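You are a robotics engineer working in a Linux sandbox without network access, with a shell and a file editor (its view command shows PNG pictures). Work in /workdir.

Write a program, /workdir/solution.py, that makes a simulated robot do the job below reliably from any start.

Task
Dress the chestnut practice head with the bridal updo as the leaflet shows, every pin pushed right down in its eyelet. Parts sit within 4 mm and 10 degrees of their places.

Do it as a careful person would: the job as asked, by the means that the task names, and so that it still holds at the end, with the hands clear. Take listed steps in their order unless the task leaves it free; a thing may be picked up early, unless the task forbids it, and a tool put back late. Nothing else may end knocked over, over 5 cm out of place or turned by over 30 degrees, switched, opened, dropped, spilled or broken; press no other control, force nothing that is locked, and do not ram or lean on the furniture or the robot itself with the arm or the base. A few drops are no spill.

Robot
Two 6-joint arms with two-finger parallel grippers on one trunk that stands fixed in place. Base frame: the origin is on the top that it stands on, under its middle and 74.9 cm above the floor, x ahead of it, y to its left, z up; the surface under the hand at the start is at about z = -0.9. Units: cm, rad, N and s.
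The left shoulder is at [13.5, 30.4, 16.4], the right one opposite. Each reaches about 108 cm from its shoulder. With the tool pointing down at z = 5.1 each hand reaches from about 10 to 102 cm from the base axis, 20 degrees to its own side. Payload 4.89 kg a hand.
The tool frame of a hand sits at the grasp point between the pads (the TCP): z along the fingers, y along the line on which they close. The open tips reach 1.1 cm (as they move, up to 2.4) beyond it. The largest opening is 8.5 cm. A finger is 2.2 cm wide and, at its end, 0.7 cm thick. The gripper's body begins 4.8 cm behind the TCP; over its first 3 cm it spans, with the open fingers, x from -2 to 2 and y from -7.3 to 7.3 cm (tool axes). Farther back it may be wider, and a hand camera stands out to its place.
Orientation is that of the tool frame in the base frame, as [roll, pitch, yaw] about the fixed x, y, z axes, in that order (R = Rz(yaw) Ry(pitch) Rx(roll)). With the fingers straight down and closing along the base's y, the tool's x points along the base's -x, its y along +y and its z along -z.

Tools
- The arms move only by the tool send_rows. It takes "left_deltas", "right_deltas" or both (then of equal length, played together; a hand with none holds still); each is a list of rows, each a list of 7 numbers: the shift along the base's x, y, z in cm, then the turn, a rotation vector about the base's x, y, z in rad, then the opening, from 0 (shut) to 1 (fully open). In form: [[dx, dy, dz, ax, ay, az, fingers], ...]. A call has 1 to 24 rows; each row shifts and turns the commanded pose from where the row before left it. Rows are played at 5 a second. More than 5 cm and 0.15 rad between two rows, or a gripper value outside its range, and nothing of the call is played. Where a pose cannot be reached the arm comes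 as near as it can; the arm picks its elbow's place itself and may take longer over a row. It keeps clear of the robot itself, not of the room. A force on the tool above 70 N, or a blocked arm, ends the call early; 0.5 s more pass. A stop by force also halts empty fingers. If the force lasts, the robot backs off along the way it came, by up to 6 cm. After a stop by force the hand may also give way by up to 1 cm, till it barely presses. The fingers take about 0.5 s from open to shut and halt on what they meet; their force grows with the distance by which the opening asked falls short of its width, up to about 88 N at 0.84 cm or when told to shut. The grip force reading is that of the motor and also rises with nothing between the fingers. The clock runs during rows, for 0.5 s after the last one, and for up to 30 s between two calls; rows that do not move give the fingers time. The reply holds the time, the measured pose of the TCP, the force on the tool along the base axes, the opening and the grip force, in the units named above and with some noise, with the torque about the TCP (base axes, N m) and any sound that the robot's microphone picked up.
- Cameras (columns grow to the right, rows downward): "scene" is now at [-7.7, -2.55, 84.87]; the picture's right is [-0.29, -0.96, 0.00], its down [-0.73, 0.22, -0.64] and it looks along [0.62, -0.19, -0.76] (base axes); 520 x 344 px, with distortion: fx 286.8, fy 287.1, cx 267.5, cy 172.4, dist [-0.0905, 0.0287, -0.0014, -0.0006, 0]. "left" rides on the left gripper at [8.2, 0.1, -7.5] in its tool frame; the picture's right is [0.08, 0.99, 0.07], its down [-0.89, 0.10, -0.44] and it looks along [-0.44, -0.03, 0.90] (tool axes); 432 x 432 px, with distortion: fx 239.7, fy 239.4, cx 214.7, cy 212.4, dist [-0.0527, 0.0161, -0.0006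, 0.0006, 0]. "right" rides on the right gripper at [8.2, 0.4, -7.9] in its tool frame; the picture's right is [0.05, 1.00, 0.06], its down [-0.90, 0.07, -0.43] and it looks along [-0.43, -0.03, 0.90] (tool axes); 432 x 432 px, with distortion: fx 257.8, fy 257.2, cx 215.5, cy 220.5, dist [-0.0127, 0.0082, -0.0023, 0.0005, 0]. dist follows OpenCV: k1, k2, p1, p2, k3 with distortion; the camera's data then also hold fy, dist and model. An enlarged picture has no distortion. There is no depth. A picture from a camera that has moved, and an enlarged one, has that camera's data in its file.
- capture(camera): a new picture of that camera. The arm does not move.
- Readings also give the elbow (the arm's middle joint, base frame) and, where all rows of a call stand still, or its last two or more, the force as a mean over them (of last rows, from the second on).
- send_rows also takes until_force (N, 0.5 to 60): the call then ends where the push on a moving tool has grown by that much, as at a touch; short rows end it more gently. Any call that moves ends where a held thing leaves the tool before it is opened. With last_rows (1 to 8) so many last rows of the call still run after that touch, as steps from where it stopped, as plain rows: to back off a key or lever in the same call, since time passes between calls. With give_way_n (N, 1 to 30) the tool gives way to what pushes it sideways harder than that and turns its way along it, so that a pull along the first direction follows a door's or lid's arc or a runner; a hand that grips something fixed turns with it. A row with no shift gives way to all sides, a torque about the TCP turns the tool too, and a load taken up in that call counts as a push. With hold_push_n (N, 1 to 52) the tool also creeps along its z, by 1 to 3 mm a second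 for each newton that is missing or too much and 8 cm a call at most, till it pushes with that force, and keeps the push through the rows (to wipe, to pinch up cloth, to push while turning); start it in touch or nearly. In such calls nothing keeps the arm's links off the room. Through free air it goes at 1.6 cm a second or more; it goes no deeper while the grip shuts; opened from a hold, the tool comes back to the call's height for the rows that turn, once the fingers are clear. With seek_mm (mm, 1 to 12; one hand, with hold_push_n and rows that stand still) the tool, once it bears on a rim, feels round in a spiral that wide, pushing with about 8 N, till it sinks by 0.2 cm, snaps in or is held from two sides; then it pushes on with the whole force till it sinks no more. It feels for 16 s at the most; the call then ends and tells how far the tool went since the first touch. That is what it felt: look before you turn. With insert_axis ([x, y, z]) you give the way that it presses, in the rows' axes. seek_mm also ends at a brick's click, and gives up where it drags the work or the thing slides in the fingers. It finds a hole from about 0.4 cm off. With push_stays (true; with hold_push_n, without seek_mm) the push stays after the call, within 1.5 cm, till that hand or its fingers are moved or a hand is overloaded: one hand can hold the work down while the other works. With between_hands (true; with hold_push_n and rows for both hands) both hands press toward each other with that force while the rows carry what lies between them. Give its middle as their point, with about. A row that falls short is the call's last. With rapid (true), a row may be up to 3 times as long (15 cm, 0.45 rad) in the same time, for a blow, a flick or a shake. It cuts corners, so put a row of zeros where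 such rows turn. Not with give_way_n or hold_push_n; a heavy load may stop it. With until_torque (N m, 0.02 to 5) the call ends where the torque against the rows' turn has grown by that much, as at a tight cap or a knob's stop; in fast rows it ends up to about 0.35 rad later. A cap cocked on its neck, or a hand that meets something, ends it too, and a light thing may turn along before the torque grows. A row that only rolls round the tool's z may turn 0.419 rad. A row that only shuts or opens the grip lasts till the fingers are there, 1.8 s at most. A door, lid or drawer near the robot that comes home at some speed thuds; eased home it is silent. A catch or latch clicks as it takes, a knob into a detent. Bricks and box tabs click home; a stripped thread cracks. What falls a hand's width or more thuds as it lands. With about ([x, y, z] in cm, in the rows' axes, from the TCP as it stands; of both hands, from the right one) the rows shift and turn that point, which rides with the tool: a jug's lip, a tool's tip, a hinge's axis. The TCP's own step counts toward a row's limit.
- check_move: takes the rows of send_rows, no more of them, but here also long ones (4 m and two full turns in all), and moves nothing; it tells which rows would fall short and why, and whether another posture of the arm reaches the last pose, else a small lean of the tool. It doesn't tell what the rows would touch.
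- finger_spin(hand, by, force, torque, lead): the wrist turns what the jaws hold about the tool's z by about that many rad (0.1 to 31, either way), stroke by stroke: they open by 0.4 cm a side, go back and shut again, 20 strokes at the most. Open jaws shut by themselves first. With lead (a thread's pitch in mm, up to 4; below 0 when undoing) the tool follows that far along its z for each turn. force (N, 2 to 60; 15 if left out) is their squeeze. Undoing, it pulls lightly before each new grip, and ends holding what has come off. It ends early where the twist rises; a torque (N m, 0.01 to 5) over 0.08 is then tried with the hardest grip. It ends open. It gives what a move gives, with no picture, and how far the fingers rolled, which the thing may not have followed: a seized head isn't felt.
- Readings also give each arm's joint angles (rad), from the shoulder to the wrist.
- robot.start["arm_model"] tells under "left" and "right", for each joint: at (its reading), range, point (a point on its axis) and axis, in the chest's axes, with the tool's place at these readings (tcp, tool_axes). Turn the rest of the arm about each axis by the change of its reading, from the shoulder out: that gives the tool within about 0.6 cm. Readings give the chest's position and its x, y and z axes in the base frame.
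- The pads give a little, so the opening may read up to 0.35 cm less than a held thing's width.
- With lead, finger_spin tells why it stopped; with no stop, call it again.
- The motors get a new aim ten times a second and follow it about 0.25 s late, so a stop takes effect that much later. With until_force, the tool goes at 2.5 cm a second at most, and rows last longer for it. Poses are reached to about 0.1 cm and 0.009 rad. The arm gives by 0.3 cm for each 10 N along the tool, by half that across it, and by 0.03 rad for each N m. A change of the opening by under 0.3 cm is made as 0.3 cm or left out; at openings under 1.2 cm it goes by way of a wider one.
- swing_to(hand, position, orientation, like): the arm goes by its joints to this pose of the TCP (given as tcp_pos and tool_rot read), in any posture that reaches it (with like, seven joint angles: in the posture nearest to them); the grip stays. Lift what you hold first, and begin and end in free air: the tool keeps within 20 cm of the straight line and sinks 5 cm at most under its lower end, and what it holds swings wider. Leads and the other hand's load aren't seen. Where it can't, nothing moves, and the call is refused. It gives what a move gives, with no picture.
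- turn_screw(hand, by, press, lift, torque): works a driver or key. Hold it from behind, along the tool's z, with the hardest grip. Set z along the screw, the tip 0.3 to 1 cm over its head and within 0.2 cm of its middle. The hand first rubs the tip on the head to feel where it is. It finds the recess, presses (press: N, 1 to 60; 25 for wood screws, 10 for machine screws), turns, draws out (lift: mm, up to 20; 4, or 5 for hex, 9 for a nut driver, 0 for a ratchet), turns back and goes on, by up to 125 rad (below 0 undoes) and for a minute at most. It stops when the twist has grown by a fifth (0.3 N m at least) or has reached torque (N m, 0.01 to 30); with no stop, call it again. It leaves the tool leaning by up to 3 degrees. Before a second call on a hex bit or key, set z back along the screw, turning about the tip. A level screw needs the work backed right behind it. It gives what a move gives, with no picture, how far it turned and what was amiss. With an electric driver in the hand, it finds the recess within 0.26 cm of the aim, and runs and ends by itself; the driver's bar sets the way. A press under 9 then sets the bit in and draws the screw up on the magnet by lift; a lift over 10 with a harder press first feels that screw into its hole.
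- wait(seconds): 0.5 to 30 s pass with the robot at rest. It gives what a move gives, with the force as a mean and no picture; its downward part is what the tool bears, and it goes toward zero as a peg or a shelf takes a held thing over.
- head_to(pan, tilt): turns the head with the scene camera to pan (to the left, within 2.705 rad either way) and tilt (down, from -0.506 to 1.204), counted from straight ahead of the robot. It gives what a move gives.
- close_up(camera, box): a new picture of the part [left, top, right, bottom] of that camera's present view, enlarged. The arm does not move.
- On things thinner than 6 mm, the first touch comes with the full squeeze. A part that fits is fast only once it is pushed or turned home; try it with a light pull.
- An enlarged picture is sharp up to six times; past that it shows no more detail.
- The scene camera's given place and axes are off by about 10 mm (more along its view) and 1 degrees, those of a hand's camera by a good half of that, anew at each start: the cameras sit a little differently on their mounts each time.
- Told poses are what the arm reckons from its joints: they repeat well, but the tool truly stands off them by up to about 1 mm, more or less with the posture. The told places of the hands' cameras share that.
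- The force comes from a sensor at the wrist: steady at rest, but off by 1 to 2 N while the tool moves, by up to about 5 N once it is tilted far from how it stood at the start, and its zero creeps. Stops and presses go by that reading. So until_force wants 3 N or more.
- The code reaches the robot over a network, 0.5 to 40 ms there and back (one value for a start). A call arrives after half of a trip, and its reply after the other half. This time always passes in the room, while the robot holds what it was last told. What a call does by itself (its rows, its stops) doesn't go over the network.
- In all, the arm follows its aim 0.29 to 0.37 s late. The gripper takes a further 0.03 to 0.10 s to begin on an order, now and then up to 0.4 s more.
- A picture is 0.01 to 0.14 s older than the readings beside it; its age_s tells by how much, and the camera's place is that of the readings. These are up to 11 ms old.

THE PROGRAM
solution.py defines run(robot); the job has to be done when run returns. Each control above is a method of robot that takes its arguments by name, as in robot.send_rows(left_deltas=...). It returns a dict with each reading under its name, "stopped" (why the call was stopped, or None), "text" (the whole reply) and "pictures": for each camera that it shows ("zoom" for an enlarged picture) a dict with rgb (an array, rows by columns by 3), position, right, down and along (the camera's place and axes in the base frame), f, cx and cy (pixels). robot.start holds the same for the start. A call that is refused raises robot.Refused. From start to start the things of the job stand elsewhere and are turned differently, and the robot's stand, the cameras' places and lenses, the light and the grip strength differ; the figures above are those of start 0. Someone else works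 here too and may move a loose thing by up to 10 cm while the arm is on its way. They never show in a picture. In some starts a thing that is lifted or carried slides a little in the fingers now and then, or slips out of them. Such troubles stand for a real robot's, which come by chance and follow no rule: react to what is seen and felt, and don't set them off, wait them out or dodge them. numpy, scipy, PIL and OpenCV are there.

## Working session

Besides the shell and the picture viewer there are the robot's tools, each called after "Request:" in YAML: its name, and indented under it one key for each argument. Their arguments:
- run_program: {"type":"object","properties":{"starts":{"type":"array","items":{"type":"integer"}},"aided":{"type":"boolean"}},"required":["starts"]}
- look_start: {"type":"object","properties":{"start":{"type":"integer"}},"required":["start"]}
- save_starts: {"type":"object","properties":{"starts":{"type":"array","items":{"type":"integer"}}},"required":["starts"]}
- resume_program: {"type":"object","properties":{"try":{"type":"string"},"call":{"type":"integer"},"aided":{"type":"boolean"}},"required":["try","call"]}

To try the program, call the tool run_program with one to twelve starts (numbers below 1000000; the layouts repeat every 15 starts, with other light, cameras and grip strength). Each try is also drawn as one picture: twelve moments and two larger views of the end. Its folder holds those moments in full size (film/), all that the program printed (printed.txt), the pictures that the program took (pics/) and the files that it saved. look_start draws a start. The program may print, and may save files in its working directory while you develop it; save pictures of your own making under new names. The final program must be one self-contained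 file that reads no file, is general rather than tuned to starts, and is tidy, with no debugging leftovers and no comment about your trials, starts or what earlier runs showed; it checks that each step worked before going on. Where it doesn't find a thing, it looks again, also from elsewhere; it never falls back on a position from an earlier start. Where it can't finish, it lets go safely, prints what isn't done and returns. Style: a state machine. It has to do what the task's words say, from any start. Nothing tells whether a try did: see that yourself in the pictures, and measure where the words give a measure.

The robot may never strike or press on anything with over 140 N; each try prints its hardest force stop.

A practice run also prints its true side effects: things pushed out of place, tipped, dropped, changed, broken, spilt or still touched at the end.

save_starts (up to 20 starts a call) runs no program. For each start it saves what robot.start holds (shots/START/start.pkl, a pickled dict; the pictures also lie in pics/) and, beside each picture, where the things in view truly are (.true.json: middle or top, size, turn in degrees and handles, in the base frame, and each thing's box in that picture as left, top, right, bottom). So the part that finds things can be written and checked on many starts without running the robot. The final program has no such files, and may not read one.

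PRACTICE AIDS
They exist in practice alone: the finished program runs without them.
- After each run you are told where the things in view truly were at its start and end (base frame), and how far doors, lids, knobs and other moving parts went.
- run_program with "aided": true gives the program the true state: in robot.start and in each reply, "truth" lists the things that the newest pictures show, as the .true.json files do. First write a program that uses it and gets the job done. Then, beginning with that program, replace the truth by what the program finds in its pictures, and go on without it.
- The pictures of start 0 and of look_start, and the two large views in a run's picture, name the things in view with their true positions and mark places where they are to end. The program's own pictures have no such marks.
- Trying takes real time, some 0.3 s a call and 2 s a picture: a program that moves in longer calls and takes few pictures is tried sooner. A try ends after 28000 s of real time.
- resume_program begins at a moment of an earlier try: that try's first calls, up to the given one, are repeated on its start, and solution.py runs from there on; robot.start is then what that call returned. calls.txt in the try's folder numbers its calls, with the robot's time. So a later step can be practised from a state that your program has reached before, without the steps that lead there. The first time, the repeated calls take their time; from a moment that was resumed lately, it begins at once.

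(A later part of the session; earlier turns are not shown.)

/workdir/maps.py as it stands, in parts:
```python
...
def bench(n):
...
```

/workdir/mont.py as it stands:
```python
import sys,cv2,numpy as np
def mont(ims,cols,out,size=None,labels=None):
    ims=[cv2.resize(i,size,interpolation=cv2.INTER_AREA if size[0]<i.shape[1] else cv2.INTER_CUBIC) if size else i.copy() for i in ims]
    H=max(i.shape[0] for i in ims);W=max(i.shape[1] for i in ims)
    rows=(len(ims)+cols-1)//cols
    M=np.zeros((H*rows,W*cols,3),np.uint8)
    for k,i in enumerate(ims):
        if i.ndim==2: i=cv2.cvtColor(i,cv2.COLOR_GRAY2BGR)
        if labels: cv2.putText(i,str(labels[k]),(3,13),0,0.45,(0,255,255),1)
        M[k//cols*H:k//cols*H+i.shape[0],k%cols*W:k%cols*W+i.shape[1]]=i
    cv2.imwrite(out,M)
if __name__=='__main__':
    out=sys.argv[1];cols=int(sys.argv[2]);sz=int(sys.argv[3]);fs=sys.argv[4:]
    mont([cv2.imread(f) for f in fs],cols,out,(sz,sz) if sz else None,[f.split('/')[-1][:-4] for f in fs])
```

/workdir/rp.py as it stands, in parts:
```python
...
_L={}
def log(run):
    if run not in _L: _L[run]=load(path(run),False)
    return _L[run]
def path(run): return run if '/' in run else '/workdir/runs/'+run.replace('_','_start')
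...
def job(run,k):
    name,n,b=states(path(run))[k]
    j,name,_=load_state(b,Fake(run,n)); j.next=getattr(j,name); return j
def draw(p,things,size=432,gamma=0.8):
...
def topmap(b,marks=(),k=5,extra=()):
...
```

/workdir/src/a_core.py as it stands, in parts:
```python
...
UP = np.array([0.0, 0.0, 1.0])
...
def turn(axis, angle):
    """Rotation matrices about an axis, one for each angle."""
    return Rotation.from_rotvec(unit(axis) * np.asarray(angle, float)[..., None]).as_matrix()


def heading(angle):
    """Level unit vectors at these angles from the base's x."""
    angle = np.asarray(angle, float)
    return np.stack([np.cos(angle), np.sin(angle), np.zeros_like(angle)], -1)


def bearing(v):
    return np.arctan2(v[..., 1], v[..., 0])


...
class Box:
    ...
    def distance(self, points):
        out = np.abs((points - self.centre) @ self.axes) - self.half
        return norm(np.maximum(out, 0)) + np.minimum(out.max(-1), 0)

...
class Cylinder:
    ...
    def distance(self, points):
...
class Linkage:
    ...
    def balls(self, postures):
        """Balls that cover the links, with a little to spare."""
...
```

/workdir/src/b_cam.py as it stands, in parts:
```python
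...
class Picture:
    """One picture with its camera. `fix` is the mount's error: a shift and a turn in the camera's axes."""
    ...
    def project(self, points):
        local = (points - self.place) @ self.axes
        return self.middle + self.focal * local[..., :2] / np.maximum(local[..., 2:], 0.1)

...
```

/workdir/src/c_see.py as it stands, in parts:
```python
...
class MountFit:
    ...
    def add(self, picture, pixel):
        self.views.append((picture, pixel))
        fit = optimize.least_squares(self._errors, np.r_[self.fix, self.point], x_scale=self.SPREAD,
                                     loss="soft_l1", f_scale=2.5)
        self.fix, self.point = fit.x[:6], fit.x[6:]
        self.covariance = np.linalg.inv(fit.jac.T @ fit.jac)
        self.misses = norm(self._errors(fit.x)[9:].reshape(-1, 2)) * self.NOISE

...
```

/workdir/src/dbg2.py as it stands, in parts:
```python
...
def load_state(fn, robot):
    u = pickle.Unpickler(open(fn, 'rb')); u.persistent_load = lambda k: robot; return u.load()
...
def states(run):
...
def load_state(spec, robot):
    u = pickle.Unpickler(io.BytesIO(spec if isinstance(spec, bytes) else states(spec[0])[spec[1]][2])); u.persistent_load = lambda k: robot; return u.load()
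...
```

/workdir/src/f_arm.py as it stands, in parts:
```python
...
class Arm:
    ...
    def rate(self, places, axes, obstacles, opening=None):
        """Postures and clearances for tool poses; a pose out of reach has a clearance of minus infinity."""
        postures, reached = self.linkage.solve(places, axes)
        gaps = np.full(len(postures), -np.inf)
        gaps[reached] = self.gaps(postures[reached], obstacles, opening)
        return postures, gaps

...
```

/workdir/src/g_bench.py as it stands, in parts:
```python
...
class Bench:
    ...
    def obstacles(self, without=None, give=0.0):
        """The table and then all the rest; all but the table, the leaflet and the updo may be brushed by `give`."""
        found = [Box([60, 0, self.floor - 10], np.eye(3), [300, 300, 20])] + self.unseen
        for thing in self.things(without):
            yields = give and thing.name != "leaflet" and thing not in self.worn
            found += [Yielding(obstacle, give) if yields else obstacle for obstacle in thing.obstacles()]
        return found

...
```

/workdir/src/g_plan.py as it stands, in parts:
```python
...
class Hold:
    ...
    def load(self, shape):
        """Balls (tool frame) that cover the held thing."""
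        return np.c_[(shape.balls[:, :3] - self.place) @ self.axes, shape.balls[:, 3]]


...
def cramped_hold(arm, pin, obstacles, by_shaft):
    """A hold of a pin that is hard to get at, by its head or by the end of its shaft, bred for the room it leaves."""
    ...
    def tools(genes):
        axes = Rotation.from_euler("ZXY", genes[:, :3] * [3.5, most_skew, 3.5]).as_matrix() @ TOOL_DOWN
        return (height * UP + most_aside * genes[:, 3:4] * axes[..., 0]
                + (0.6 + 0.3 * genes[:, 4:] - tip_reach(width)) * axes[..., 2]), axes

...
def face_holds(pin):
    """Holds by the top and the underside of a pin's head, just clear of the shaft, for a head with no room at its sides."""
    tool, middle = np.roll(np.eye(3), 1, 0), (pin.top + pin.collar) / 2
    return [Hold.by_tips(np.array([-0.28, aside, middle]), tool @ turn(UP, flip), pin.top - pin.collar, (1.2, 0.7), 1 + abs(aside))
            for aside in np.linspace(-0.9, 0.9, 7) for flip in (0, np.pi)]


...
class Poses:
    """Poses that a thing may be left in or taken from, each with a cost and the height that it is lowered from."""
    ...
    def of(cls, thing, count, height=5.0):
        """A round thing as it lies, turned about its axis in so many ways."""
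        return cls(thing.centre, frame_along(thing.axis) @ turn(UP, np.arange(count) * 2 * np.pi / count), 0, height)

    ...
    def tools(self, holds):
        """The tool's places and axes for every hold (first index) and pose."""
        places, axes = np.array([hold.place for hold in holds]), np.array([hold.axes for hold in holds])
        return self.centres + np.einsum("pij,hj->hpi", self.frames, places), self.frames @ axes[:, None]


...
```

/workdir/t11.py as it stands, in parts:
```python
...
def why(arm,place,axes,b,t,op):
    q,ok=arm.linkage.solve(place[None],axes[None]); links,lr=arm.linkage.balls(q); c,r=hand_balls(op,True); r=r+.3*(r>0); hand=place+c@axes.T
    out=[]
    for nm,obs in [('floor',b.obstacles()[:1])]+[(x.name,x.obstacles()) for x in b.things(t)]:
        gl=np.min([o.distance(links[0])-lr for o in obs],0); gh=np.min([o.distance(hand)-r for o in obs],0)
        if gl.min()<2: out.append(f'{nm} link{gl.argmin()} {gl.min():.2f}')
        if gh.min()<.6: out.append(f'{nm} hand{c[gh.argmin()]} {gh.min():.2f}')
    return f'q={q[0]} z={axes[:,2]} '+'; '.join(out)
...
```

View /workdir/runs/041_start44/film.png

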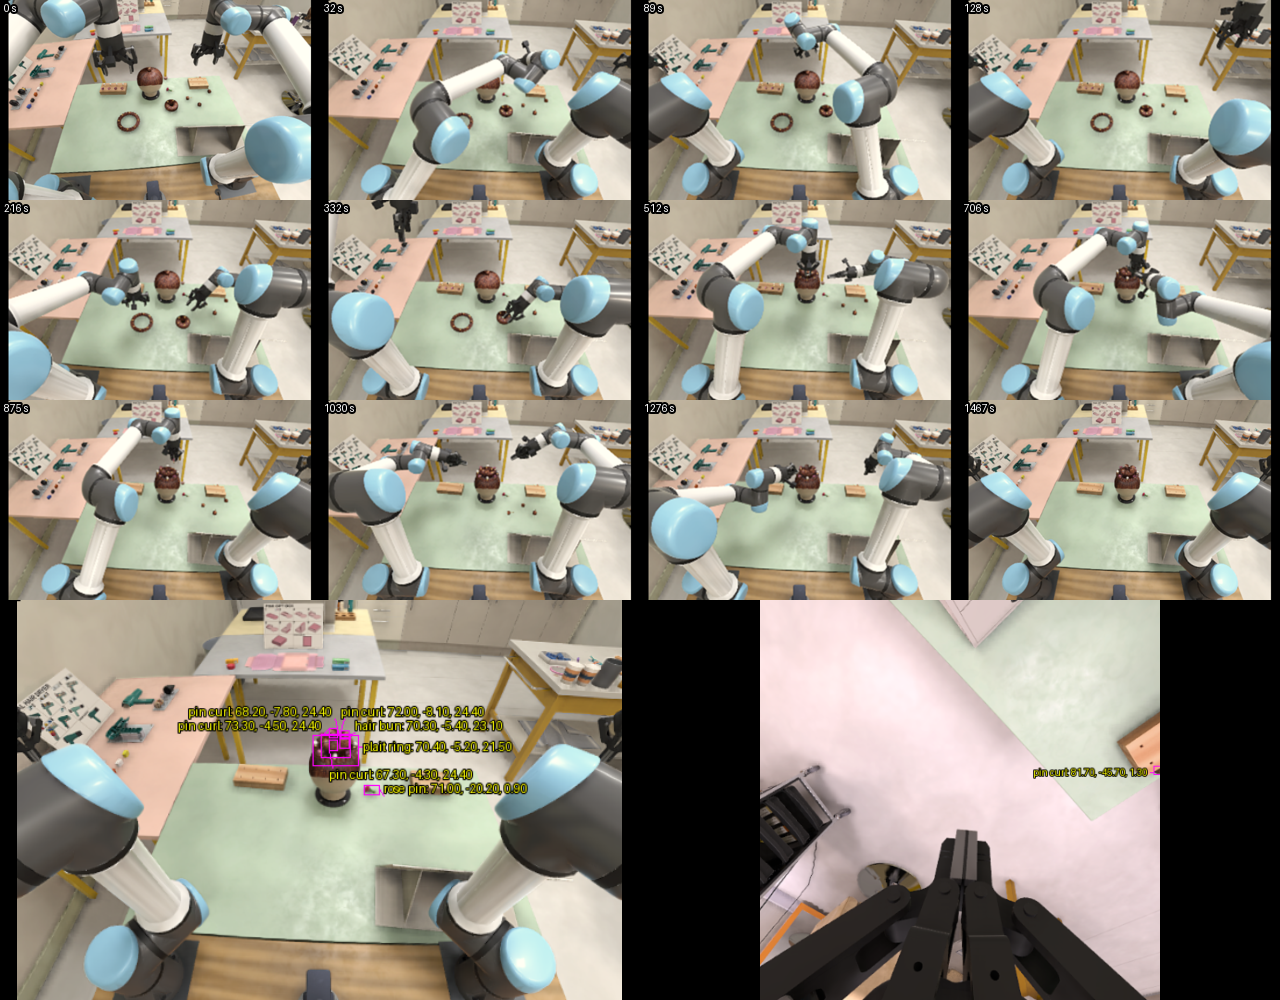

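```bash
cd /workdir && cat t13.py; cat > t28.py <<'EOF'
from rp import *
import rp,glob
j=job('041_44',93); b=j.bench; a=j.arms[1]
L=b.fittings[0]; print('leaflet',L.centre,L.shape.width,np.degrees(bearing(L.axes[:,0])),'floor',b.floor)
for h in b.fittings[1:]: print('holder',h.centre,h.shape.size,np.degrees(bearing(h.axes[:,0])))
print(j.part.centre,j.part.axis,b.scale,a.linkage.base,a.linkage.upper_side,a.linkage.fore_side,a.linkage.wrist_side)
c,r=a.linkage.balls(a.parked)
im=topmap(b,[j.part.centre],extra=list(zip(c,r)))
mont([im]+[draw(p,[j.part],425) for p in j.views],3,'tmp/a.png',(500,425),['']*3)
for d in sorted(glob.glob('runs/04[01]_start*')+glob.glob('runs/03[46]_start*')):
    try: S=states(d); k=[k for k in sorted(S) if S[k][0]=='inspect'][0]
    except Exception: continue
    j,_,_=load_state(S[k][2],None); L=j.bench.fittings[0]; a=j.arms[1]; lk=a.linkage
    sw=np.array([-1.7,-1.3,-.9,-.6,-.3,0,.5]); side=heading(sw+np.pi/2)
    print(d[5:],L.centre[:2],[np.round(np.min([o.distance(lk.base+(lk.upper_side+e)*side) for o in L.obstacles()],0),1) for e in (0,4)])
EOF
python t28.py; python - <<'EOF'
import json,glob
for f in glob.glob('/workdir/runs/041_start44/*'): print(f)
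EOF
```

```text
from t11 import *
import time
LF={'034_19':(41.8+.2,[53.5,-23.4,-.36],1.6),'034_29':(41.2,[30.53,-36.35,0],.1),'034_31':(43,[44.98,-32.39,-.03],8.8),'034_25':(44.7,[46.18,-24.72,-.44],11.6)}
def fixed(c):
    j=job(*c); w,p,y=LF[c[0]]; j.bench.fittings[0]=Thing(Easel(w),p,turn(UP,np.radians(y))); j.bench.trouble_spots=[]; return j
if __name__=='__main__':
  for c in C:
    j=fixed(c); b,t=j.bench,j.part; print(c,t.centre,t.axis)
    for arm in j.arms:
        for h in list(cramped_holds(arm,t,b.obstacles(t)))[::2]:
            (p,),(a,)=[x[0] for x in Poses.of(t,1).tools([h])]
            g=arm.rate(p[None],a[None],b.obstacles(t),h.width+h.plays[-1])[1][0]
            if g>-.7: print('  ',arm.hand,'%.1f'%h.width,'%.2f'%g,why(arm,p,a,b,t,h.width+h.plays[-1])[:200])
leaflet [ 27.56 -36.83   0.03] 40.900000000000006 -6.804151524581431 floor 0.03309723060487002
holder [ 75.01 -43.15   1.77] [14.77  9.37  3.48] 85.70735595569636
holder [77.89 22.42  1.77] [19.62  9.37  3.48] 82.94844256761394
[ 81.12 -46.85   1.28] [-0.47 -0.88  0.02] 1.0328276979055935 [  6.01 -42.    16.4 ] 13.799800627407683 0.6980717628526579 13.404760420629838
034_start18 [ 44.21 -34.95] [array([13.3, 14.7, 18. , 21.5, 25.5, 29.6, 35.8]), array([ 9.3, 11.1, 15.4, 19.9, 25. , 30.3, 38.3])]
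034_start19 [ 52.78 -24.83] [array([24.1, 24. , 26.3, 29.3, 32.9, 37. , 43.6]), array([20.3, 20.1, 23.1, 26.9, 31.6, 36.9, 45.5])]
034_start21 [ 46.57 -27.14] [array([19.2, 18.9, 20.8, 23.5, 27. , 30.9, 37.7]), array([15.3, 15. , 17.4, 20.9, 25.4, 30.5, 39.2])]
034_start22 [ 46.66 -26.07] [array([20.9, 19.9, 21.1, 23.3, 26.4, 30.2, 37.1]), array([17.2, 15.9, 17.4, 20.3, 24.3, 29.2, 38. ])]
034_start23 [ 46.66 -19.35] [array([26.3, 24.3, 24.4, 25.8, 28.4, 31.8, 38.5]), array([23. , 20.3, 20.5, 22.4, 25.7, 30.1, 38.8])]
034_start24 [ 49.47 -23.83] [array([23.7, 23.1, 24.9, 27.5, 30.9, 34.8, 41.6]), array([20.1, 19.1, 21.4, 24.8, 29.2, 34.3, 43. ])]
034_start25 [ 46.12 -25.18] [array([19.6, 18.9, 20.4, 22.8, 26.1, 29.9, 36.8]), array([15.8, 14.9, 16.8, 19.9, 24.1, 29.1, 37.9])]
034_start26 [ 51.7  -33.23] [array([23.3, 23.1, 25. , 27.7, 31.2, 35.2, 42. ]), array([19.4, 19.1, 21.6, 25.1, 29.6, 34.8, 43.5])]
034_start27 [ 42.03 -36.56] [array([13.9, 13.9, 16. , 18.8, 22.4, 26.4, 33.1]), array([10. ,  9.9, 12.7, 16.3, 20.9, 26.2, 34.8])]
034_start29 [ 30.57 -36.31] [array([ 1.9,  2.3,  4.7,  7.7, 11.4, 15.5, 22.1]), array([ 0. ,  0. ,  1.6,  5.5, 10.2, 15.5, 24.1])]
034_start31 [ 42.74 -32.17] [array([15.2, 14. , 15. , 17. , 20.1, 23.8, 30.6]), array([11.5, 10. , 11.2, 13.9, 17.9, 23. , 31.7])]
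036_start19 [ 53.38 -23.53] [array([25.7, 25.2, 27.5, 30.5, 34.1, 38.2, 44.9]), array([22.1, 21.3, 24.3, 28.1, 32.9, 38.1, 46.7])]
036_start25 [ 46.08 -25.33] [array([19.5, 18.7, 20.2, 22.6, 25.8, 29.7, 36.5]), array([15.7, 14.7, 16.6, 19.7, 23.9, 28.9, 37.7])]
036_start28 [ 44.27 -32.15] [array([15.9, 15.9, 17.9, 20.7, 24.3, 28.3, 35. ]), array([12. , 11.9, 14.6, 18.2, 22.8, 28. , 36.6])]
036_start29 [ 30.49 -36.35] [array([ 1.8,  2.1,  4.6,  7.6, 11.3, 15.4, 22. ]), array([-0.1, -0.1,  1.5,  5.3, 10.1, 15.4, 23.9])]
036_start30 [ 39.62 -43.88] [array([ 9.9, 11.7, 15.4, 19.1, 23.2, 27.2, 33.2]), array([ 5.9,  8.3, 13.1, 17.8, 23. , 28.3, 36. ])]
036_start31 [ 44.95 -32.38] [array([17.3, 16.8, 18.5, 21.1, 24.4, 28.4, 35.2]), array([13.4, 12.8, 15. , 18.3, 22.7, 27.8, 36.5])]
036_start32 [ 45.14 -29.01] [array([19.1, 18.4, 19.8, 22.2, 25.5, 29.3, 36.2]), array([15.3, 14.4, 16.2, 19.3, 23.5, 28.5, 37.3])]
036_start36 [ 46.65 -27.23] [array([19.2, 19. , 20.9, 23.6, 27.1, 31.1, 37.8]), array([15.4, 15. , 17.5, 21. , 25.5, 30.6, 39.3])]
040_start33 [ 44.35 -34.87] [array([13.4, 14.8, 18.2, 21.7, 25.6, 29.8, 36. ]), array([ 9.4, 11.2, 15.6, 20.1, 25.2, 30.5, 38.5])]
040_start34 [ 53.43 -23.46] [array([25.8, 25.2, 27.6, 30.5, 34.2, 38.2, 44.9]), array([22.1, 21.4, 24.4, 28.2, 32.9, 38.1, 46.7])]
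040_start37 [ 46.73 -26.12] [array([21. , 20. , 21.1, 23.3, 26.5, 30.2, 37.1]), array([17.3, 16. , 17.5, 20.3, 24.3, 29.2, 38. ])]
040_start38 [ 46.81 -19.3 ] [array([26.4, 24.4, 24.5, 26. , 28.5, 31.9, 38.6]), array([23.1, 20.5, 20.6, 22.5, 25.8, 30.2, 38.9])]
040_start39 [ 49.36 -24.15] [array([23.3, 22.8, 24.6, 27.2, 30.6, 34.5, 41.3]), array([19.7, 18.8, 21.1, 24.5, 28.9, 34. , 42.7])]
040_start40 [ 45.93 -25.38] [array([19.3, 18.5, 20. , 22.4, 25.7, 29.6, 36.4]), array([15.5, 14.6, 16.4, 19.5, 23.8, 28.8, 37.6])]
040_start41 [ 51.63 -33.72] [array([23. , 22.8, 24.7, 27.5, 31. , 35. , 41.7]), array([19.1, 18.8, 21.4, 24.9, 29.4, 34.6, 43.3])]
040_start42 [ 42.31 -36.82] [array([14.1, 14.1, 16.2, 19. , 22.6, 26.6, 33.4]), array([10.2, 10.2, 12.9, 16.5, 21.2, 26.5, 35. ])]
041_start43 [ 43.8  -32.17] [array([15.6, 15.4, 17.4, 20.2, 23.7, 27.7, 34.5]), array([11.7, 11.5, 14.1, 17.6, 22.2, 27.3, 36. ])]
041_start44 [ 27.56 -36.83] [array([ 0. ,  0. ,  2.1,  5.4,  9.3, 13.4, 19.8]), array([ 0. ,  0. ,  0. ,  3.6,  8.6, 13.9, 22.1])]
041_start47 [ 45.04 -29.  ] [array([18.9, 18.2, 19.7, 22.1, 25.4, 29.2, 36. ]), array([15.2, 14.3, 16.1, 19.2, 23.4, 28.4, 37.2])]
041_start48 [ 44.19 -34.82] [array([13.2, 14.6, 18. , 21.5, 25.5, 29.6, 35.8]), array([ 9.3, 11.1, 15.4, 19.9, 25. , 30.3, 38.3])]
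041_start49 [ 53.3  -23.45] [array([25.7, 25.1, 27.5, 30.4, 34. , 38.1, 44.8]), array([22. , 21.2, 24.2, 28. , 32.8, 38. , 46.6])]
041_start51 [ 46.75 -27.23] [array([19.3, 19.1, 21. , 23.7, 27.1, 31.1, 37.9]), array([15.5, 15.1, 17.6, 21. , 25.5, 30.7, 39.4])]
/workdir/runs/041_start44/log06.pkl
/workdir/runs/041_start44/log08.pkl
/workdir/runs/041_start44/film
/workdir/runs/041_start44/log01.pkl
/workdir/runs/041_start44/log02.pkl
/workdir/runs/041_start44/log07.pkl
/workdir/runs/041_start44/calls.txt
/workdir/runs/041_start44/log04.pkl
/workdir/runs/041_start44/solution.py
/workdir/runs/041_start44/trace.txt
/workdir/runs/041_start44/states01.pkl
/workdir/runs/041_start44/log03.pkl
/workdir/runs/041_start44/log05.pkl
/workdir/runs/041_start44/printed.txt
/workdir/runs/041_start44/states00.pkl
/workdir/runs/041_start44/states03.pkl
/workdir/runs/041_start44/pics
/workdir/runs/041_start44/states02.pkl
/workdir/runs/041_start44/log00.pkl
/workdir/runs/041_start44/film.png
```

View /workdir/tmp/a.png

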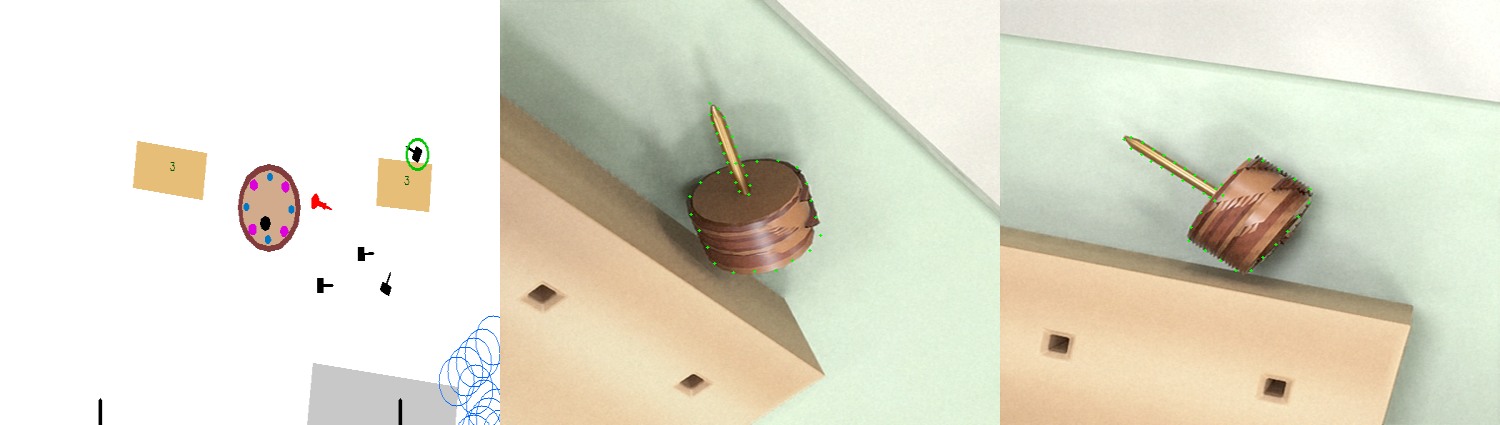

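Request:
save_starts:
  starts: [44,29]

```text
shots/44: start.pkl, pics/000_scene.true.json, pics/000_right.true.json, pics/000_left.true.json
shots/29: start.pkl, pics/000_scene.true.json, pics/000_right.true.json, pics/000_left.true.json
```

```bash
cd /workdir; cat t11.py; python - <<'EOF'
import json,glob
for s in (29,44):
    seen=set()
    for f in sorted(glob.glob(f'/workdir/shots/{s}/**/*.true.json',recursive=True)):
        d=json.load(open(f)); d=d if isinstance(d,list) else d.get('things',d)
        for t in d:
            if ('leaflet' in t['name'] or 'holder' in t['name'] or 'head' in t['name']) and str(t.get('middle')) not in seen: seen.add(str(t.get('middle'))); print(s,{k:v for k,v in t.items() if k!='box'})
EOF
python - <<'EOF'
import sys; sys.path.insert(0,'/workdir')
from mont import mont
import cv2,glob
F=sorted(glob.glob('/workdir/runs/041_start44/film/*')); print(F)
ims=[cv2.imread(f) for f in (F[0],F[1],F[3],F[4],F[5],F[8],F[9],F[11])]
ims=[im[int(im.shape[0]*.5):,int(im.shape[1]*.5):int(im.shape[1]*.9)] for im in ims]
mont(ims,4,'/workdir/tmp/a.png',(400,330),['']*8)
EOF
```

```text
from rp import *
C=[('034_19',163),('034_29',134),('034_31',117),('034_25',121)]
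def why(arm,place,axes,b,t,op):
    q,ok=arm.linkage.solve(place[None],axes[None]); links,lr=arm.linkage.balls(q); c,r=hand_balls(op,True); r=r+.3*(r>0); hand=place+c@axes.T
    out=[]
    for nm,obs in [('floor',b.obstacles()[:1])]+[(x.name,x.obstacles()) for x in b.things(t)]:
        gl=np.min([o.distance(links[0])-lr for o in obs],0); gh=np.min([o.distance(hand)-r for o in obs],0)
        if gl.min()<2: out.append(f'{nm} link{gl.argmin()} {gl.min():.2f}')
        if gh.min()<.6: out.append(f'{nm} hand{c[gh.argmin()]} {gh.min():.2f}')
    return f'q={q[0]} z={axes[:,2]} '+'; '.join(out)
if __name__=='__main__':
  for c in C:
    j=job(*c); b,t=j.bench,j.part; print(c,t.centre,t.axis)
    for arm in j.arms:
        for h in cramped_holds(arm,t,b.obstacles(t)):
            (p,),(a,)=[x[0] for x in Poses.of(t,1).tools([h])]
            print('  ',arm.hand,'%.1f'%h.width,'%.2f'%arm.rate(p[None],a[None],b.obstacles(t),h.width+h.plays[-1])[1][0],why(arm,p,a,b,t,h.width+h.plays[-1]))
['/workdir/runs/041_start44/film/00_0s.png', '/workdir/runs/041_start44/film/01_32s.png', '/workdir/runs/041_start44/film/02_89s.png', '/workdir/runs/041_start44/film/03_128s.png', '/workdir/runs/041_start44/film/04_216s.png', '/workdir/runs/041_start44/film/05_332s.png', '/workdir/runs/041_start44/film/06_512s.png', '/workdir/runs/041_start44/film/07_706s.png', '/workdir/runs/041_start44/film/08_875s.png', '/workdir/runs/041_start44/film/09_1030s.png', '/workdir/runs/041_start44/film/10_1276s.png', '/workdir/runs/041_start44/film/11_1467s.png']
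```

View /workdir/tmp/a.png

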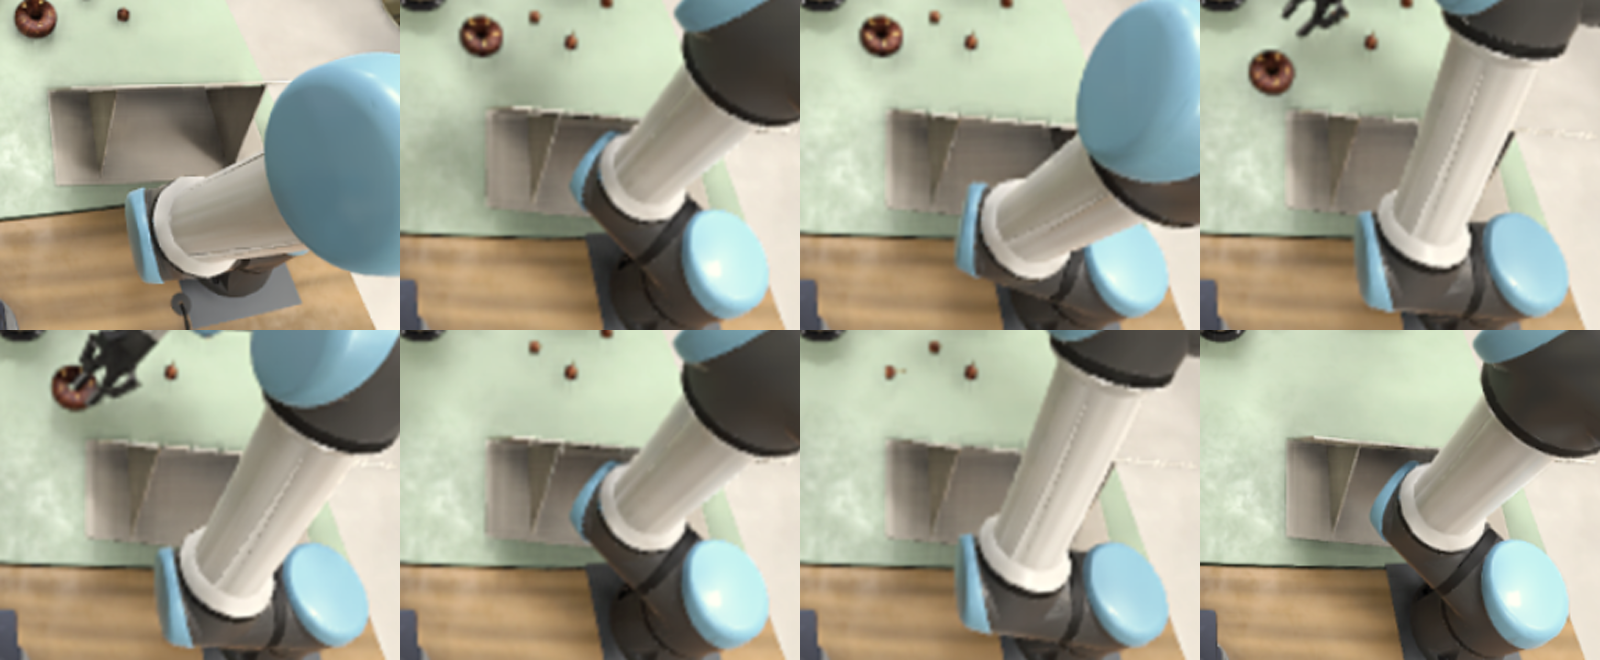

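```bash
cd /workdir && head -c 600 shots/44/pics/000_scene.true.json; echo; python - <<'EOF'
import json,glob,re
for d in sorted(glob.glob('/workdir/shots/*'),key=lambda d:int(d.split('/')[-1])):
    seen=set()
    for f in sorted(glob.glob(f'{d}/pics/*.true.json')):
        D=json.load(open(f)); D=D if isinstance(D,list) else sum([v for v in D.values() if isinstance(v,list)],[])
        for t in D:
            if isinstance(t,dict) and ('leaflet' in t.get('name','') ) and str(t.get('middle')) not in seen: seen.add(str(t.get('middle'))); print(d.split('/')[-1],{k:v for k,v in t.items() if 'box' not in k})
EOF
cat > t28.py <<'EOF'
from t11 import *
import glob
j=job('041_44',123); b,t=j.bench,j.part
for arm in j.arms:
    for by in (False,True):
      for _ in range(2):
        h=cramped_hold(arm,t,b.obstacles(t),by)
        (p,),(a,)=[x[0] for x in Poses.of(t,1).tools([h])]
        print('  ',arm.hand,'%.1f'%h.width,'%.2f'%arm.rate(p[None],a[None],b.obstacles(t),h.width+h.plays[-1])[1][0],why(arm,p,a,b,t,h.width+h.plays[-1]))
    H=face_holds(t.shape); P,A=Poses.of(t,72).tools(H); P=P.reshape(-1,3);A=A.reshape(-1,3,3); op=H[0].width+H[0].plays[-1]
    g=arm.rate(P,A,b.obstacles(t),op)[1]; k=g.argmax(); print('face',arm.hand,g[k],why(arm,P[k],A[k],b,t,op))
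for d in sorted(glob.glob('runs/04[01]_start*')+glob.glob('runs/03[6]_start*'),key=lambda d:int(d.split('start')[1])%15):
    S=states(d); k=[k for k in sorted(S) if S[k][0]=='inspect'][0]
    j,_,_=load_state(S[k][2],None); b=j.bench; L=b.fittings[0]; R=turn(UP,b.direction)
    print(d[5:],int(d.split('start')[1])%15,b.top[:2],'dir %.1f'%np.degrees(b.direction),'leaflet',((L.centre-b.top)@R)[:2],'yaw %.1f W %.1f'%(np.degrees(bearing(L.axes[:,0])),L.shape.width),[(((h.centre-b.top)@R)[:2],round(np.degrees(bearing(h.axes[:,0])))) for h in b.fittings[1:] if h.centre[1]<b.top[1]])
EOF
python t28.py
```

```text
{"time_s": 0.0, "things": [{"name": "hair bun", "centre": [55.8, -18.1, 1.7], "size": [9.3, 9.3, 3.5], "yaw": 41.0, "tilt": 0, "foot_top_z": [0.0, 3.4], "box": [268, 171, 292, 193]}, {"name": "plait ring", "centre": [47.0, 11.4, 1.1], "size": [15.0, 15.0, 2.2], "yaw": 84.0, "tilt": 0, "foot_top_z": [-0.8, 2.9], "box": [186, 191, 226, 227]}, {"name": "pin curl", "centre": [55.4, -38.5, 1.3], "size": [2.7, 2.7, 4.4], "yaw": 68.0, "tilt": 90, "foot_top_z": [-0.6, 3.1], "box": [325, 176, 331, 183]}, {"name": "pin curl", "centre": [61.2, -32.4, 1.3], "size": [2.7, 2.7, 4.4], "yaw": 2.0, "tilt": 90,
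0 {'name': 'leaflet', 'centre': [40.2, -44.1, 12.5], 'size': [42.4, 19.5, 26.8], 'yaw': 74.0, 'tilt': 0, 'foot_top_z': [-0.9, 25.9]}
4 {'name': 'leaflet', 'centre': [53.6, -23.4, 12.8], 'size': [41.8, 19.2, 26.4], 'yaw': 92.0, 'tilt': 0, 'foot_top_z': [-0.4, 26.0]}
6 {'name': 'leaflet', 'centre': [46.8, -27.2, 12.8], 'size': [42.7, 19.6, 27.0], 'yaw': 97.0, 'tilt': 0, 'foot_top_z': [-0.6, 26.3]}
10 {'name': 'leaflet', 'centre': [46.1, -25.1, 13.9], 'size': [45.5, 20.9, 28.7], 'yaw': 102.0, 'tilt': 0, 'foot_top_z': [-0.4, 28.3]}
13 {'name': 'leaflet', 'centre': [44.3, -32.1, 13.1], 'size': [43.0, 19.7, 27.2], 'yaw': 95.0, 'tilt': 0, 'foot_top_z': [-0.5, 26.7]}
15 {'name': 'leaflet', 'centre': [39.7, -44.1, 12.5], 'size': [42.4, 19.5, 26.8], 'yaw': 75.0, 'tilt': 0, 'foot_top_z': [-0.9, 25.9]}
19 {'name': 'leaflet', 'centre': [53.6, -23.4, 12.8], 'size': [41.8, 19.2, 26.4], 'yaw': 92.0, 'tilt': 0, 'foot_top_z': [-0.4, 26.0]}
21 {'name': 'leaflet', 'centre': [46.8, -27.2, 12.8], 'size': [42.7, 19.6, 27.0], 'yaw': 97.0, 'tilt': 0, 'foot_top_z': [-0.6, 26.3]}
23 {'name': 'leaflet', 'centre': [46.9, -19.3, 11.6], 'size': [39.3, 18.0, 24.8], 'yaw': 116.0, 'tilt': 0, 'foot_top_z': [-0.8, 24.0]}
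26 {'name': 'leaflet', 'centre': [51.7, -33.2, 13.7], 'size': [43.9, 20.1, 27.8], 'yaw': 96.0, 'tilt': 0, 'foot_top_z': [-0.2, 27.5]}
31 {'name': 'leaflet', 'centre': [44.9, -32.3, 13.4], 'size': [42.9, 19.7, 27.1], 'yaw': 99.0, 'tilt': 0, 'foot_top_z': [-0.2, 26.9]}
   left 2.7 -inf q=[-0.55  1.77  0.   -1.12 -1.07 -0.52] z=[-0.56 -0.68  0.47] floor link40 -8.63; floor hand[  0.   0. -13.] -10.43; head link31 -6.12; holder hand[-1.1  -1.78  2.3 ] -0.04; rose link39 -0.63
   left 2.7 -inf q=[-0.56  1.86  0.    3.84 -1.   -2.65] z=[-0.03 -0.98  0.22] floor link39 -14.45; floor hand[ -4.2   0.  -10.2] -7.19; head link36 -3.01; holder hand[  0.    0.  -10.4] -2.24
   left 0.3 -inf q=[-0.57  1.54  0.    0.53 -0.77 -1.34] z=[-0.89 -0.26 -0.38] floor hand[-0.9  -5.53 -7.19] -1.17; head link31 -8.12; rose link42 1.36; bun link31 -2.91; ring link39 -3.99; pearl link30 -3.39; pearl link29 1.71; pearl link35 -2.30; pearl link32 -2.77; blossom link39 -2.20; blossom link29 -2.41; blossom link31 -2.97; blossom link34 -0.30; curl link30 0.18; curl link32 -1.84; curl link34 -1.17; curl link35 -0.85
   left 0.3 -inf q=[-0.62  1.63  0.   -0.04 -0.51 -1.58] z=[-0.99  0.11  0.08] floor link40 -3.33; floor hand[ 0.9  -5.53 -7.19] -6.54; head link31 -13.90; rose link40 -1.20
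face left -inf q=[-0.74  1.46  0.    1.47 -0.05  2.9 ] z=[-0.02 -0.04 -1.  ] head link33 -0.09; holder hand[-1.1   2.28  1.79] -1.12; bun link33 -2.56; ring link33 -2.19; pearl link29 -1.09; pearl link33 -2.53; blossom link31 -3.18; blossom link33 1.49; curl link33 0.61; curl link33 -0.74; curl link33 -2.88
   right 2.7 -0.41 q=[-0.12  0.83  1.26  2.1  -0.34 -0.65] z=[-0.03 -0.34 -0.94] floor hand[-1.1   2.48  2.3 ] 0.02; leaflet link7 -1.63; holder hand[1.1  3.13 1.2 ] -0.41
   right 2.7 -0.52 q=[-0.15  0.8   1.31  2.17 -0.24  2.43] z=[ 0.02 -0.25 -0.97] floor hand[ 1.1  -2.48  2.3 ] -0.15; leaflet link7 -1.44; holder hand[-1.1  -3.13 -0.3 ] -0.52
   right 0.3 -0.09 q=[-0.16  0.74  1.5   2.49 -0.15 -1.35] z=[ 0.23 -0.19 -0.96] floor hand[-1.1   1.34  2.42] 0.39; leaflet link7 -0.33; holder hand[ 0.9   1.44 -1.98] -0.09
   right 0.3 -0.10 q=[-0.15  0.75  1.48  2.47 -0.18  1.88] z=[ 0.21 -0.21 -0.95] floor hand[ 1.1  -1.34  2.42] 0.35; leaflet link7 -0.37; holder hand[-0.9  -1.44 -1.98] -0.10
face right -0.07914916705370767 q=[-0.2   0.71  1.49  2.45 -0.12 -2.86] z=[ 0.2  -0.17 -0.96] leaflet link8 -0.32; holder hand[-1.1   2.53  0.59] -0.06
036_start30 0 [ 77.6  -20.51] dir -15.5 leaflet [-30.36 -32.67] yaw -15.6 W 42.6 [(array([  5.66, -35.61]), 80)]
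036_start31 1 [79.56 -1.71] dir 3.0 leaflet [-36.16 -28.82] yaw 8.9 W 43.0 [(array([  5.22, -34.98]), 80)]
041_start47 2 [77.02  1.1 ] dir 4.0 leaflet [-33.99 -27.8 ] yaw 11.6 W 40.5 [(array([  5.09, -34.85]), 41)]
036_start32 2 [76.97  1.16] dir 4.0 leaflet [-33.87 -27.87] yaw 11.6 W 40.3 [(array([  5.16, -34.77]), 41)]
041_start48 3 [79.12 -7.8 ] dir 0.0 leaflet [-34.93 -27.02] yaw -10.7 W 41.6 [(array([  3.8 , -34.15]), 50)]
040_start33 3 [79.16 -7.82] dir 0.0 leaflet [-34.81 -27.05] yaw -10.8 W 41.6 [(array([  3.88, -34.12]), 51)]
040_start34 4 [82.32 12.76] dir 8.5 leaflet [-33.93 -31.55] yaw 1.6 W 42.3 [(array([  4.1 , -34.15]), 81)]
041_start49 4 [82.23 12.69] dir 9.0 leaflet [-34.23 -31.16] yaw 1.7 W 42.3 [(array([  3.75, -34.06]), 81)]
036_start19 4 [82.27 12.73] dir 8.5 leaflet [-33.94 -31.59] yaw 1.6 W 42.3 [(array([  4.06, -34.08]), 81)]
041_start51 6 [80.5  10.93] dir 8.5 leaflet [-39.02 -32.75] yaw 6.6 W 43.0 [(array([  7.14, -31.9 ]), 102)]
036_start36 6 [80.45 10.91] dir 8.0 leaflet [-38.78 -33.07] yaw 6.5 W 42.9 [(array([  7.35, -31.82]), 102)]
040_start37 7 [76.72 13.22] dir 8.5 leaflet [-35.47 -34.48] yaw 14.9 W 43.9 [(array([  4.69, -35.63]), 85)]
040_start38 8 [77.73 16.82] dir 12.0 leaflet [-37.75 -28.9 ] yaw 25.9 W 39.6 [(array([  4.46, -34.29]), 133)]
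040_start39 9 [75.65 18.08] dir 11.5 leaflet [-34.18 -36.14] yaw 8.1 W 40.8 [(array([  3.48, -33.91]), 15)]
040_start40 10 [75.26 16.53] dir 11.5 leaflet [-37.1  -35.22] yaw 11.5 W 46.0 [(array([  5.09, -34.92]), 110)]
036_start25 10 [75.31 16.52] dir 11.0 leaflet [-36.68 -35.5 ] yaw 11.7 W 46.0 [(array([  5.54, -34.9 ]), 110)]
040_start41 11 [79.56  4.9 ] dir 6.0 leaflet [-31.81 -35.49] yaw 5.9 W 44.8 [(array([  1.99, -25.59]), 108)]
040_start42 12 [80.25 -6.32] dir -2.5 leaflet [-36.57 -32.13] yaw 4.1 W 40.8 [(array([  4.61, -35.08]), 13)]
041_start43 13 [76.72  4.46] dir 2.0 leaflet [-34.18 -35.46] yaw 5.4 W 43.3 [(array([  5.97, -35.18]), 72)]
036_start28 13 [76.69  4.44] dir 2.5 leaflet [-33.99 -35.14] yaw 4.7 W 43.3 [(array([  5.68, -35.32]), 73)]
041_start44 14 [70.42 -5.38] dir -2.0 leaflet [-41.73 -32.92] yaw -6.8 W 40.9 [(array([  5.88, -37.59]), 86)]
036_start29 14 [70.36 -5.34] dir -1.5 leaflet [-39.04 -32.05] yaw 0.3 W 41.2 [(array([  5.63, -37.66]), 85)]
```

```bash
cd /workdir && cat t12.py | head -30; grep -n "def find_leaflet" -A32 src/e_find.py; cat > t29.py <<'EOF'
from rp import *
import rp
ims=[]
for run in ('036_29','041_44'):
    S=states(path(run)); k=[k for k in sorted(S) if S[k][0]=='inspect'][0]; j,_,_=load_state(S[k][2],None); L=log(run)
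    for l in L[:12]:
        p=l['rep']['pictures'].get('scene')
        if p and l['name'] in('start','capture'):
            p=Picture(dict(p,rgb=cv2.imdecode(np.frombuffer(p['rgb'],np.uint8),1)[:,:,::-1].copy()),np.zeros(6))
            im=cv2.resize(p.rgb[:,:,::-1],None,fx=3,fy=3,interpolation=cv2.INTER_CUBIC); t=j.bench.fittings[0]
            for x in p.project(t.centre+t.shape.pieces[0].discs[:,:3]@t.axes.T): cv2.circle(im,tuple(int(v) for v in (x+.5)*3),3,(0,0,255),-1)
            ims.append(im[560:1030,700:1450])
    rp._L.clear()
mont(ims,2,'tmp/a.png',(750,470),['']*len(ims))
EOF
python t29.py
```

```text
from rp import *
import json,time
def truth(n):
    for f in glob.glob(f'/workdir/shots/{n}/pics/*.true.json'):
        d=json.load(open(f)); d=d if isinstance(d,list) else d.get('things',d)
        for t in d:
            if t['name']=='leaflet': return t
def survey_args(run,fn='find_leaflet',k=None):
    k=k or [k for k,v in states(path(run)).items() if v[0]=='survey'][0]
    loose(); j=job(run,k); f=ns[fn]
    if run<'036': j.SURVEY=Job.SURVEY[:5]
    class Got(Exception): pass
    def g(*a): raise Got(a)
    ns[fn]=g
    try: j.next()
    except Got as e: return j,e.args[0]
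    finally: ns[fn]=f
if __name__=='__main__':
  for n in sys.argv[2:]:
    j,a=survey_args(f'{sys.argv[1]}_{n}'); t0=time.time(); l=find_leaflet(*a); t=truth(n)
    print(n,l.centre,'%.1f %.1f'%(np.degrees(bearing(l.axes[:,0])),l.shape.width),t and (t['centre'],t['size'],t['yaw']),'%.1fs'%(time.time()-t0))
  P=[p for p in a[0] if p.shows(l.surface()).mean()>.05]
  overlay(P[:15],[l],5,300)
45:def find_leaflet(pictures, places, direction):
46-    """The leaflet, whose foot is at one of the places and which stands roughly square to the table, or None."""
47-    inside = np.stack(grid((-5, 0, 4), (-16, -8, 0, 8, 16), (1, 8)), 1) @ turn(UP, direction).T
48-    likely = fused(pictures, "card", places[:, None] + inside).mean(1)
49-    near = places[likely.argmax()]
50-    pictures = [p for p in pictures if p.shows(near + inside).mean() > 0.1 and p.depth(near) > 20]
51-    x, y, yaw = grid((-4, 0, 4), (-5, 0, 5), direction + np.linspace(-0.3, 0.3, 5))
52-    centres, frames = near + np.stack([x, y, 0 * x], 1), turn(UP, yaw)
53-    fits = [fit_standing(Easel(width), centres, frames, pictures, np.geomspace(3, 0.7, 7)) for width in (39, 42, 45)]
54-    for changes, spread in ((np.arange(-5, 5.1, 0.7), 0.7), (np.arange(-0.9, 1, 0.3), 0.4)):
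55-        leaflet = max(fits, key=lambda fit: fit[0])[1]
56-        # As it grows, its front edge and one of its ends or its middle stay where they are.
57-        growth = np.array([(-0.23, end, 0) for end in (-0.5, 0, 0.5)]) @ leaflet.axes.T
58-        fits = [fit_standing(Easel(leaflet.shape.width + more), leaflet.centre + more * growth,
59-                             np.tile(leaflet.axes, (3, 1, 1)), pictures, np.geomspace(spread, 0.45 * spread, 8))
60-                for more in changes]
61-    leaflet = max(fits, key=lambda fit: fit[0])[1]
62-    return leaflet if leaflet.share(pictures, leaflet.shape.pieces, 1.0) > 0.3 else None
63-
64-
65-def find_holders(pictures, places, scale):
66-    """The wooden holders; each may stand on any face."""
67-    inside = np.array([(0, 0, 0.3), (0, 0, 3), (1.2, 0, 2.5), (-1.2, 0, 2.5), (0, 1.2, 2.5), (0, -1.2, 2.5)])
68-    likely = fused(pictures, "wood", places[:, None] + inside).mean(1)
69-    holders = []
70-    for _ in range(4):
71-        if likely.max() < 0.5:
72-            break
73-        near = places[(likely > 0.8 * likely.max()) & (norm(places - places[likely.argmax()]) < 13)].mean(0)
74-        views = showing(pictures, near + 3 * UP)
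75-        x, y, yaw = grid((-2, 0, 2), (-2, 0, 2), np.arange(10) * np.pi / 10)
76-        centres, frames = near + np.stack([x, y, 0 * x], 1), turn(UP, yaw)
77-        sizes = [scale * np.roll([length, 9.07, 3.37], face) for length in (19.0, 14.3) for face in range(3)]
```

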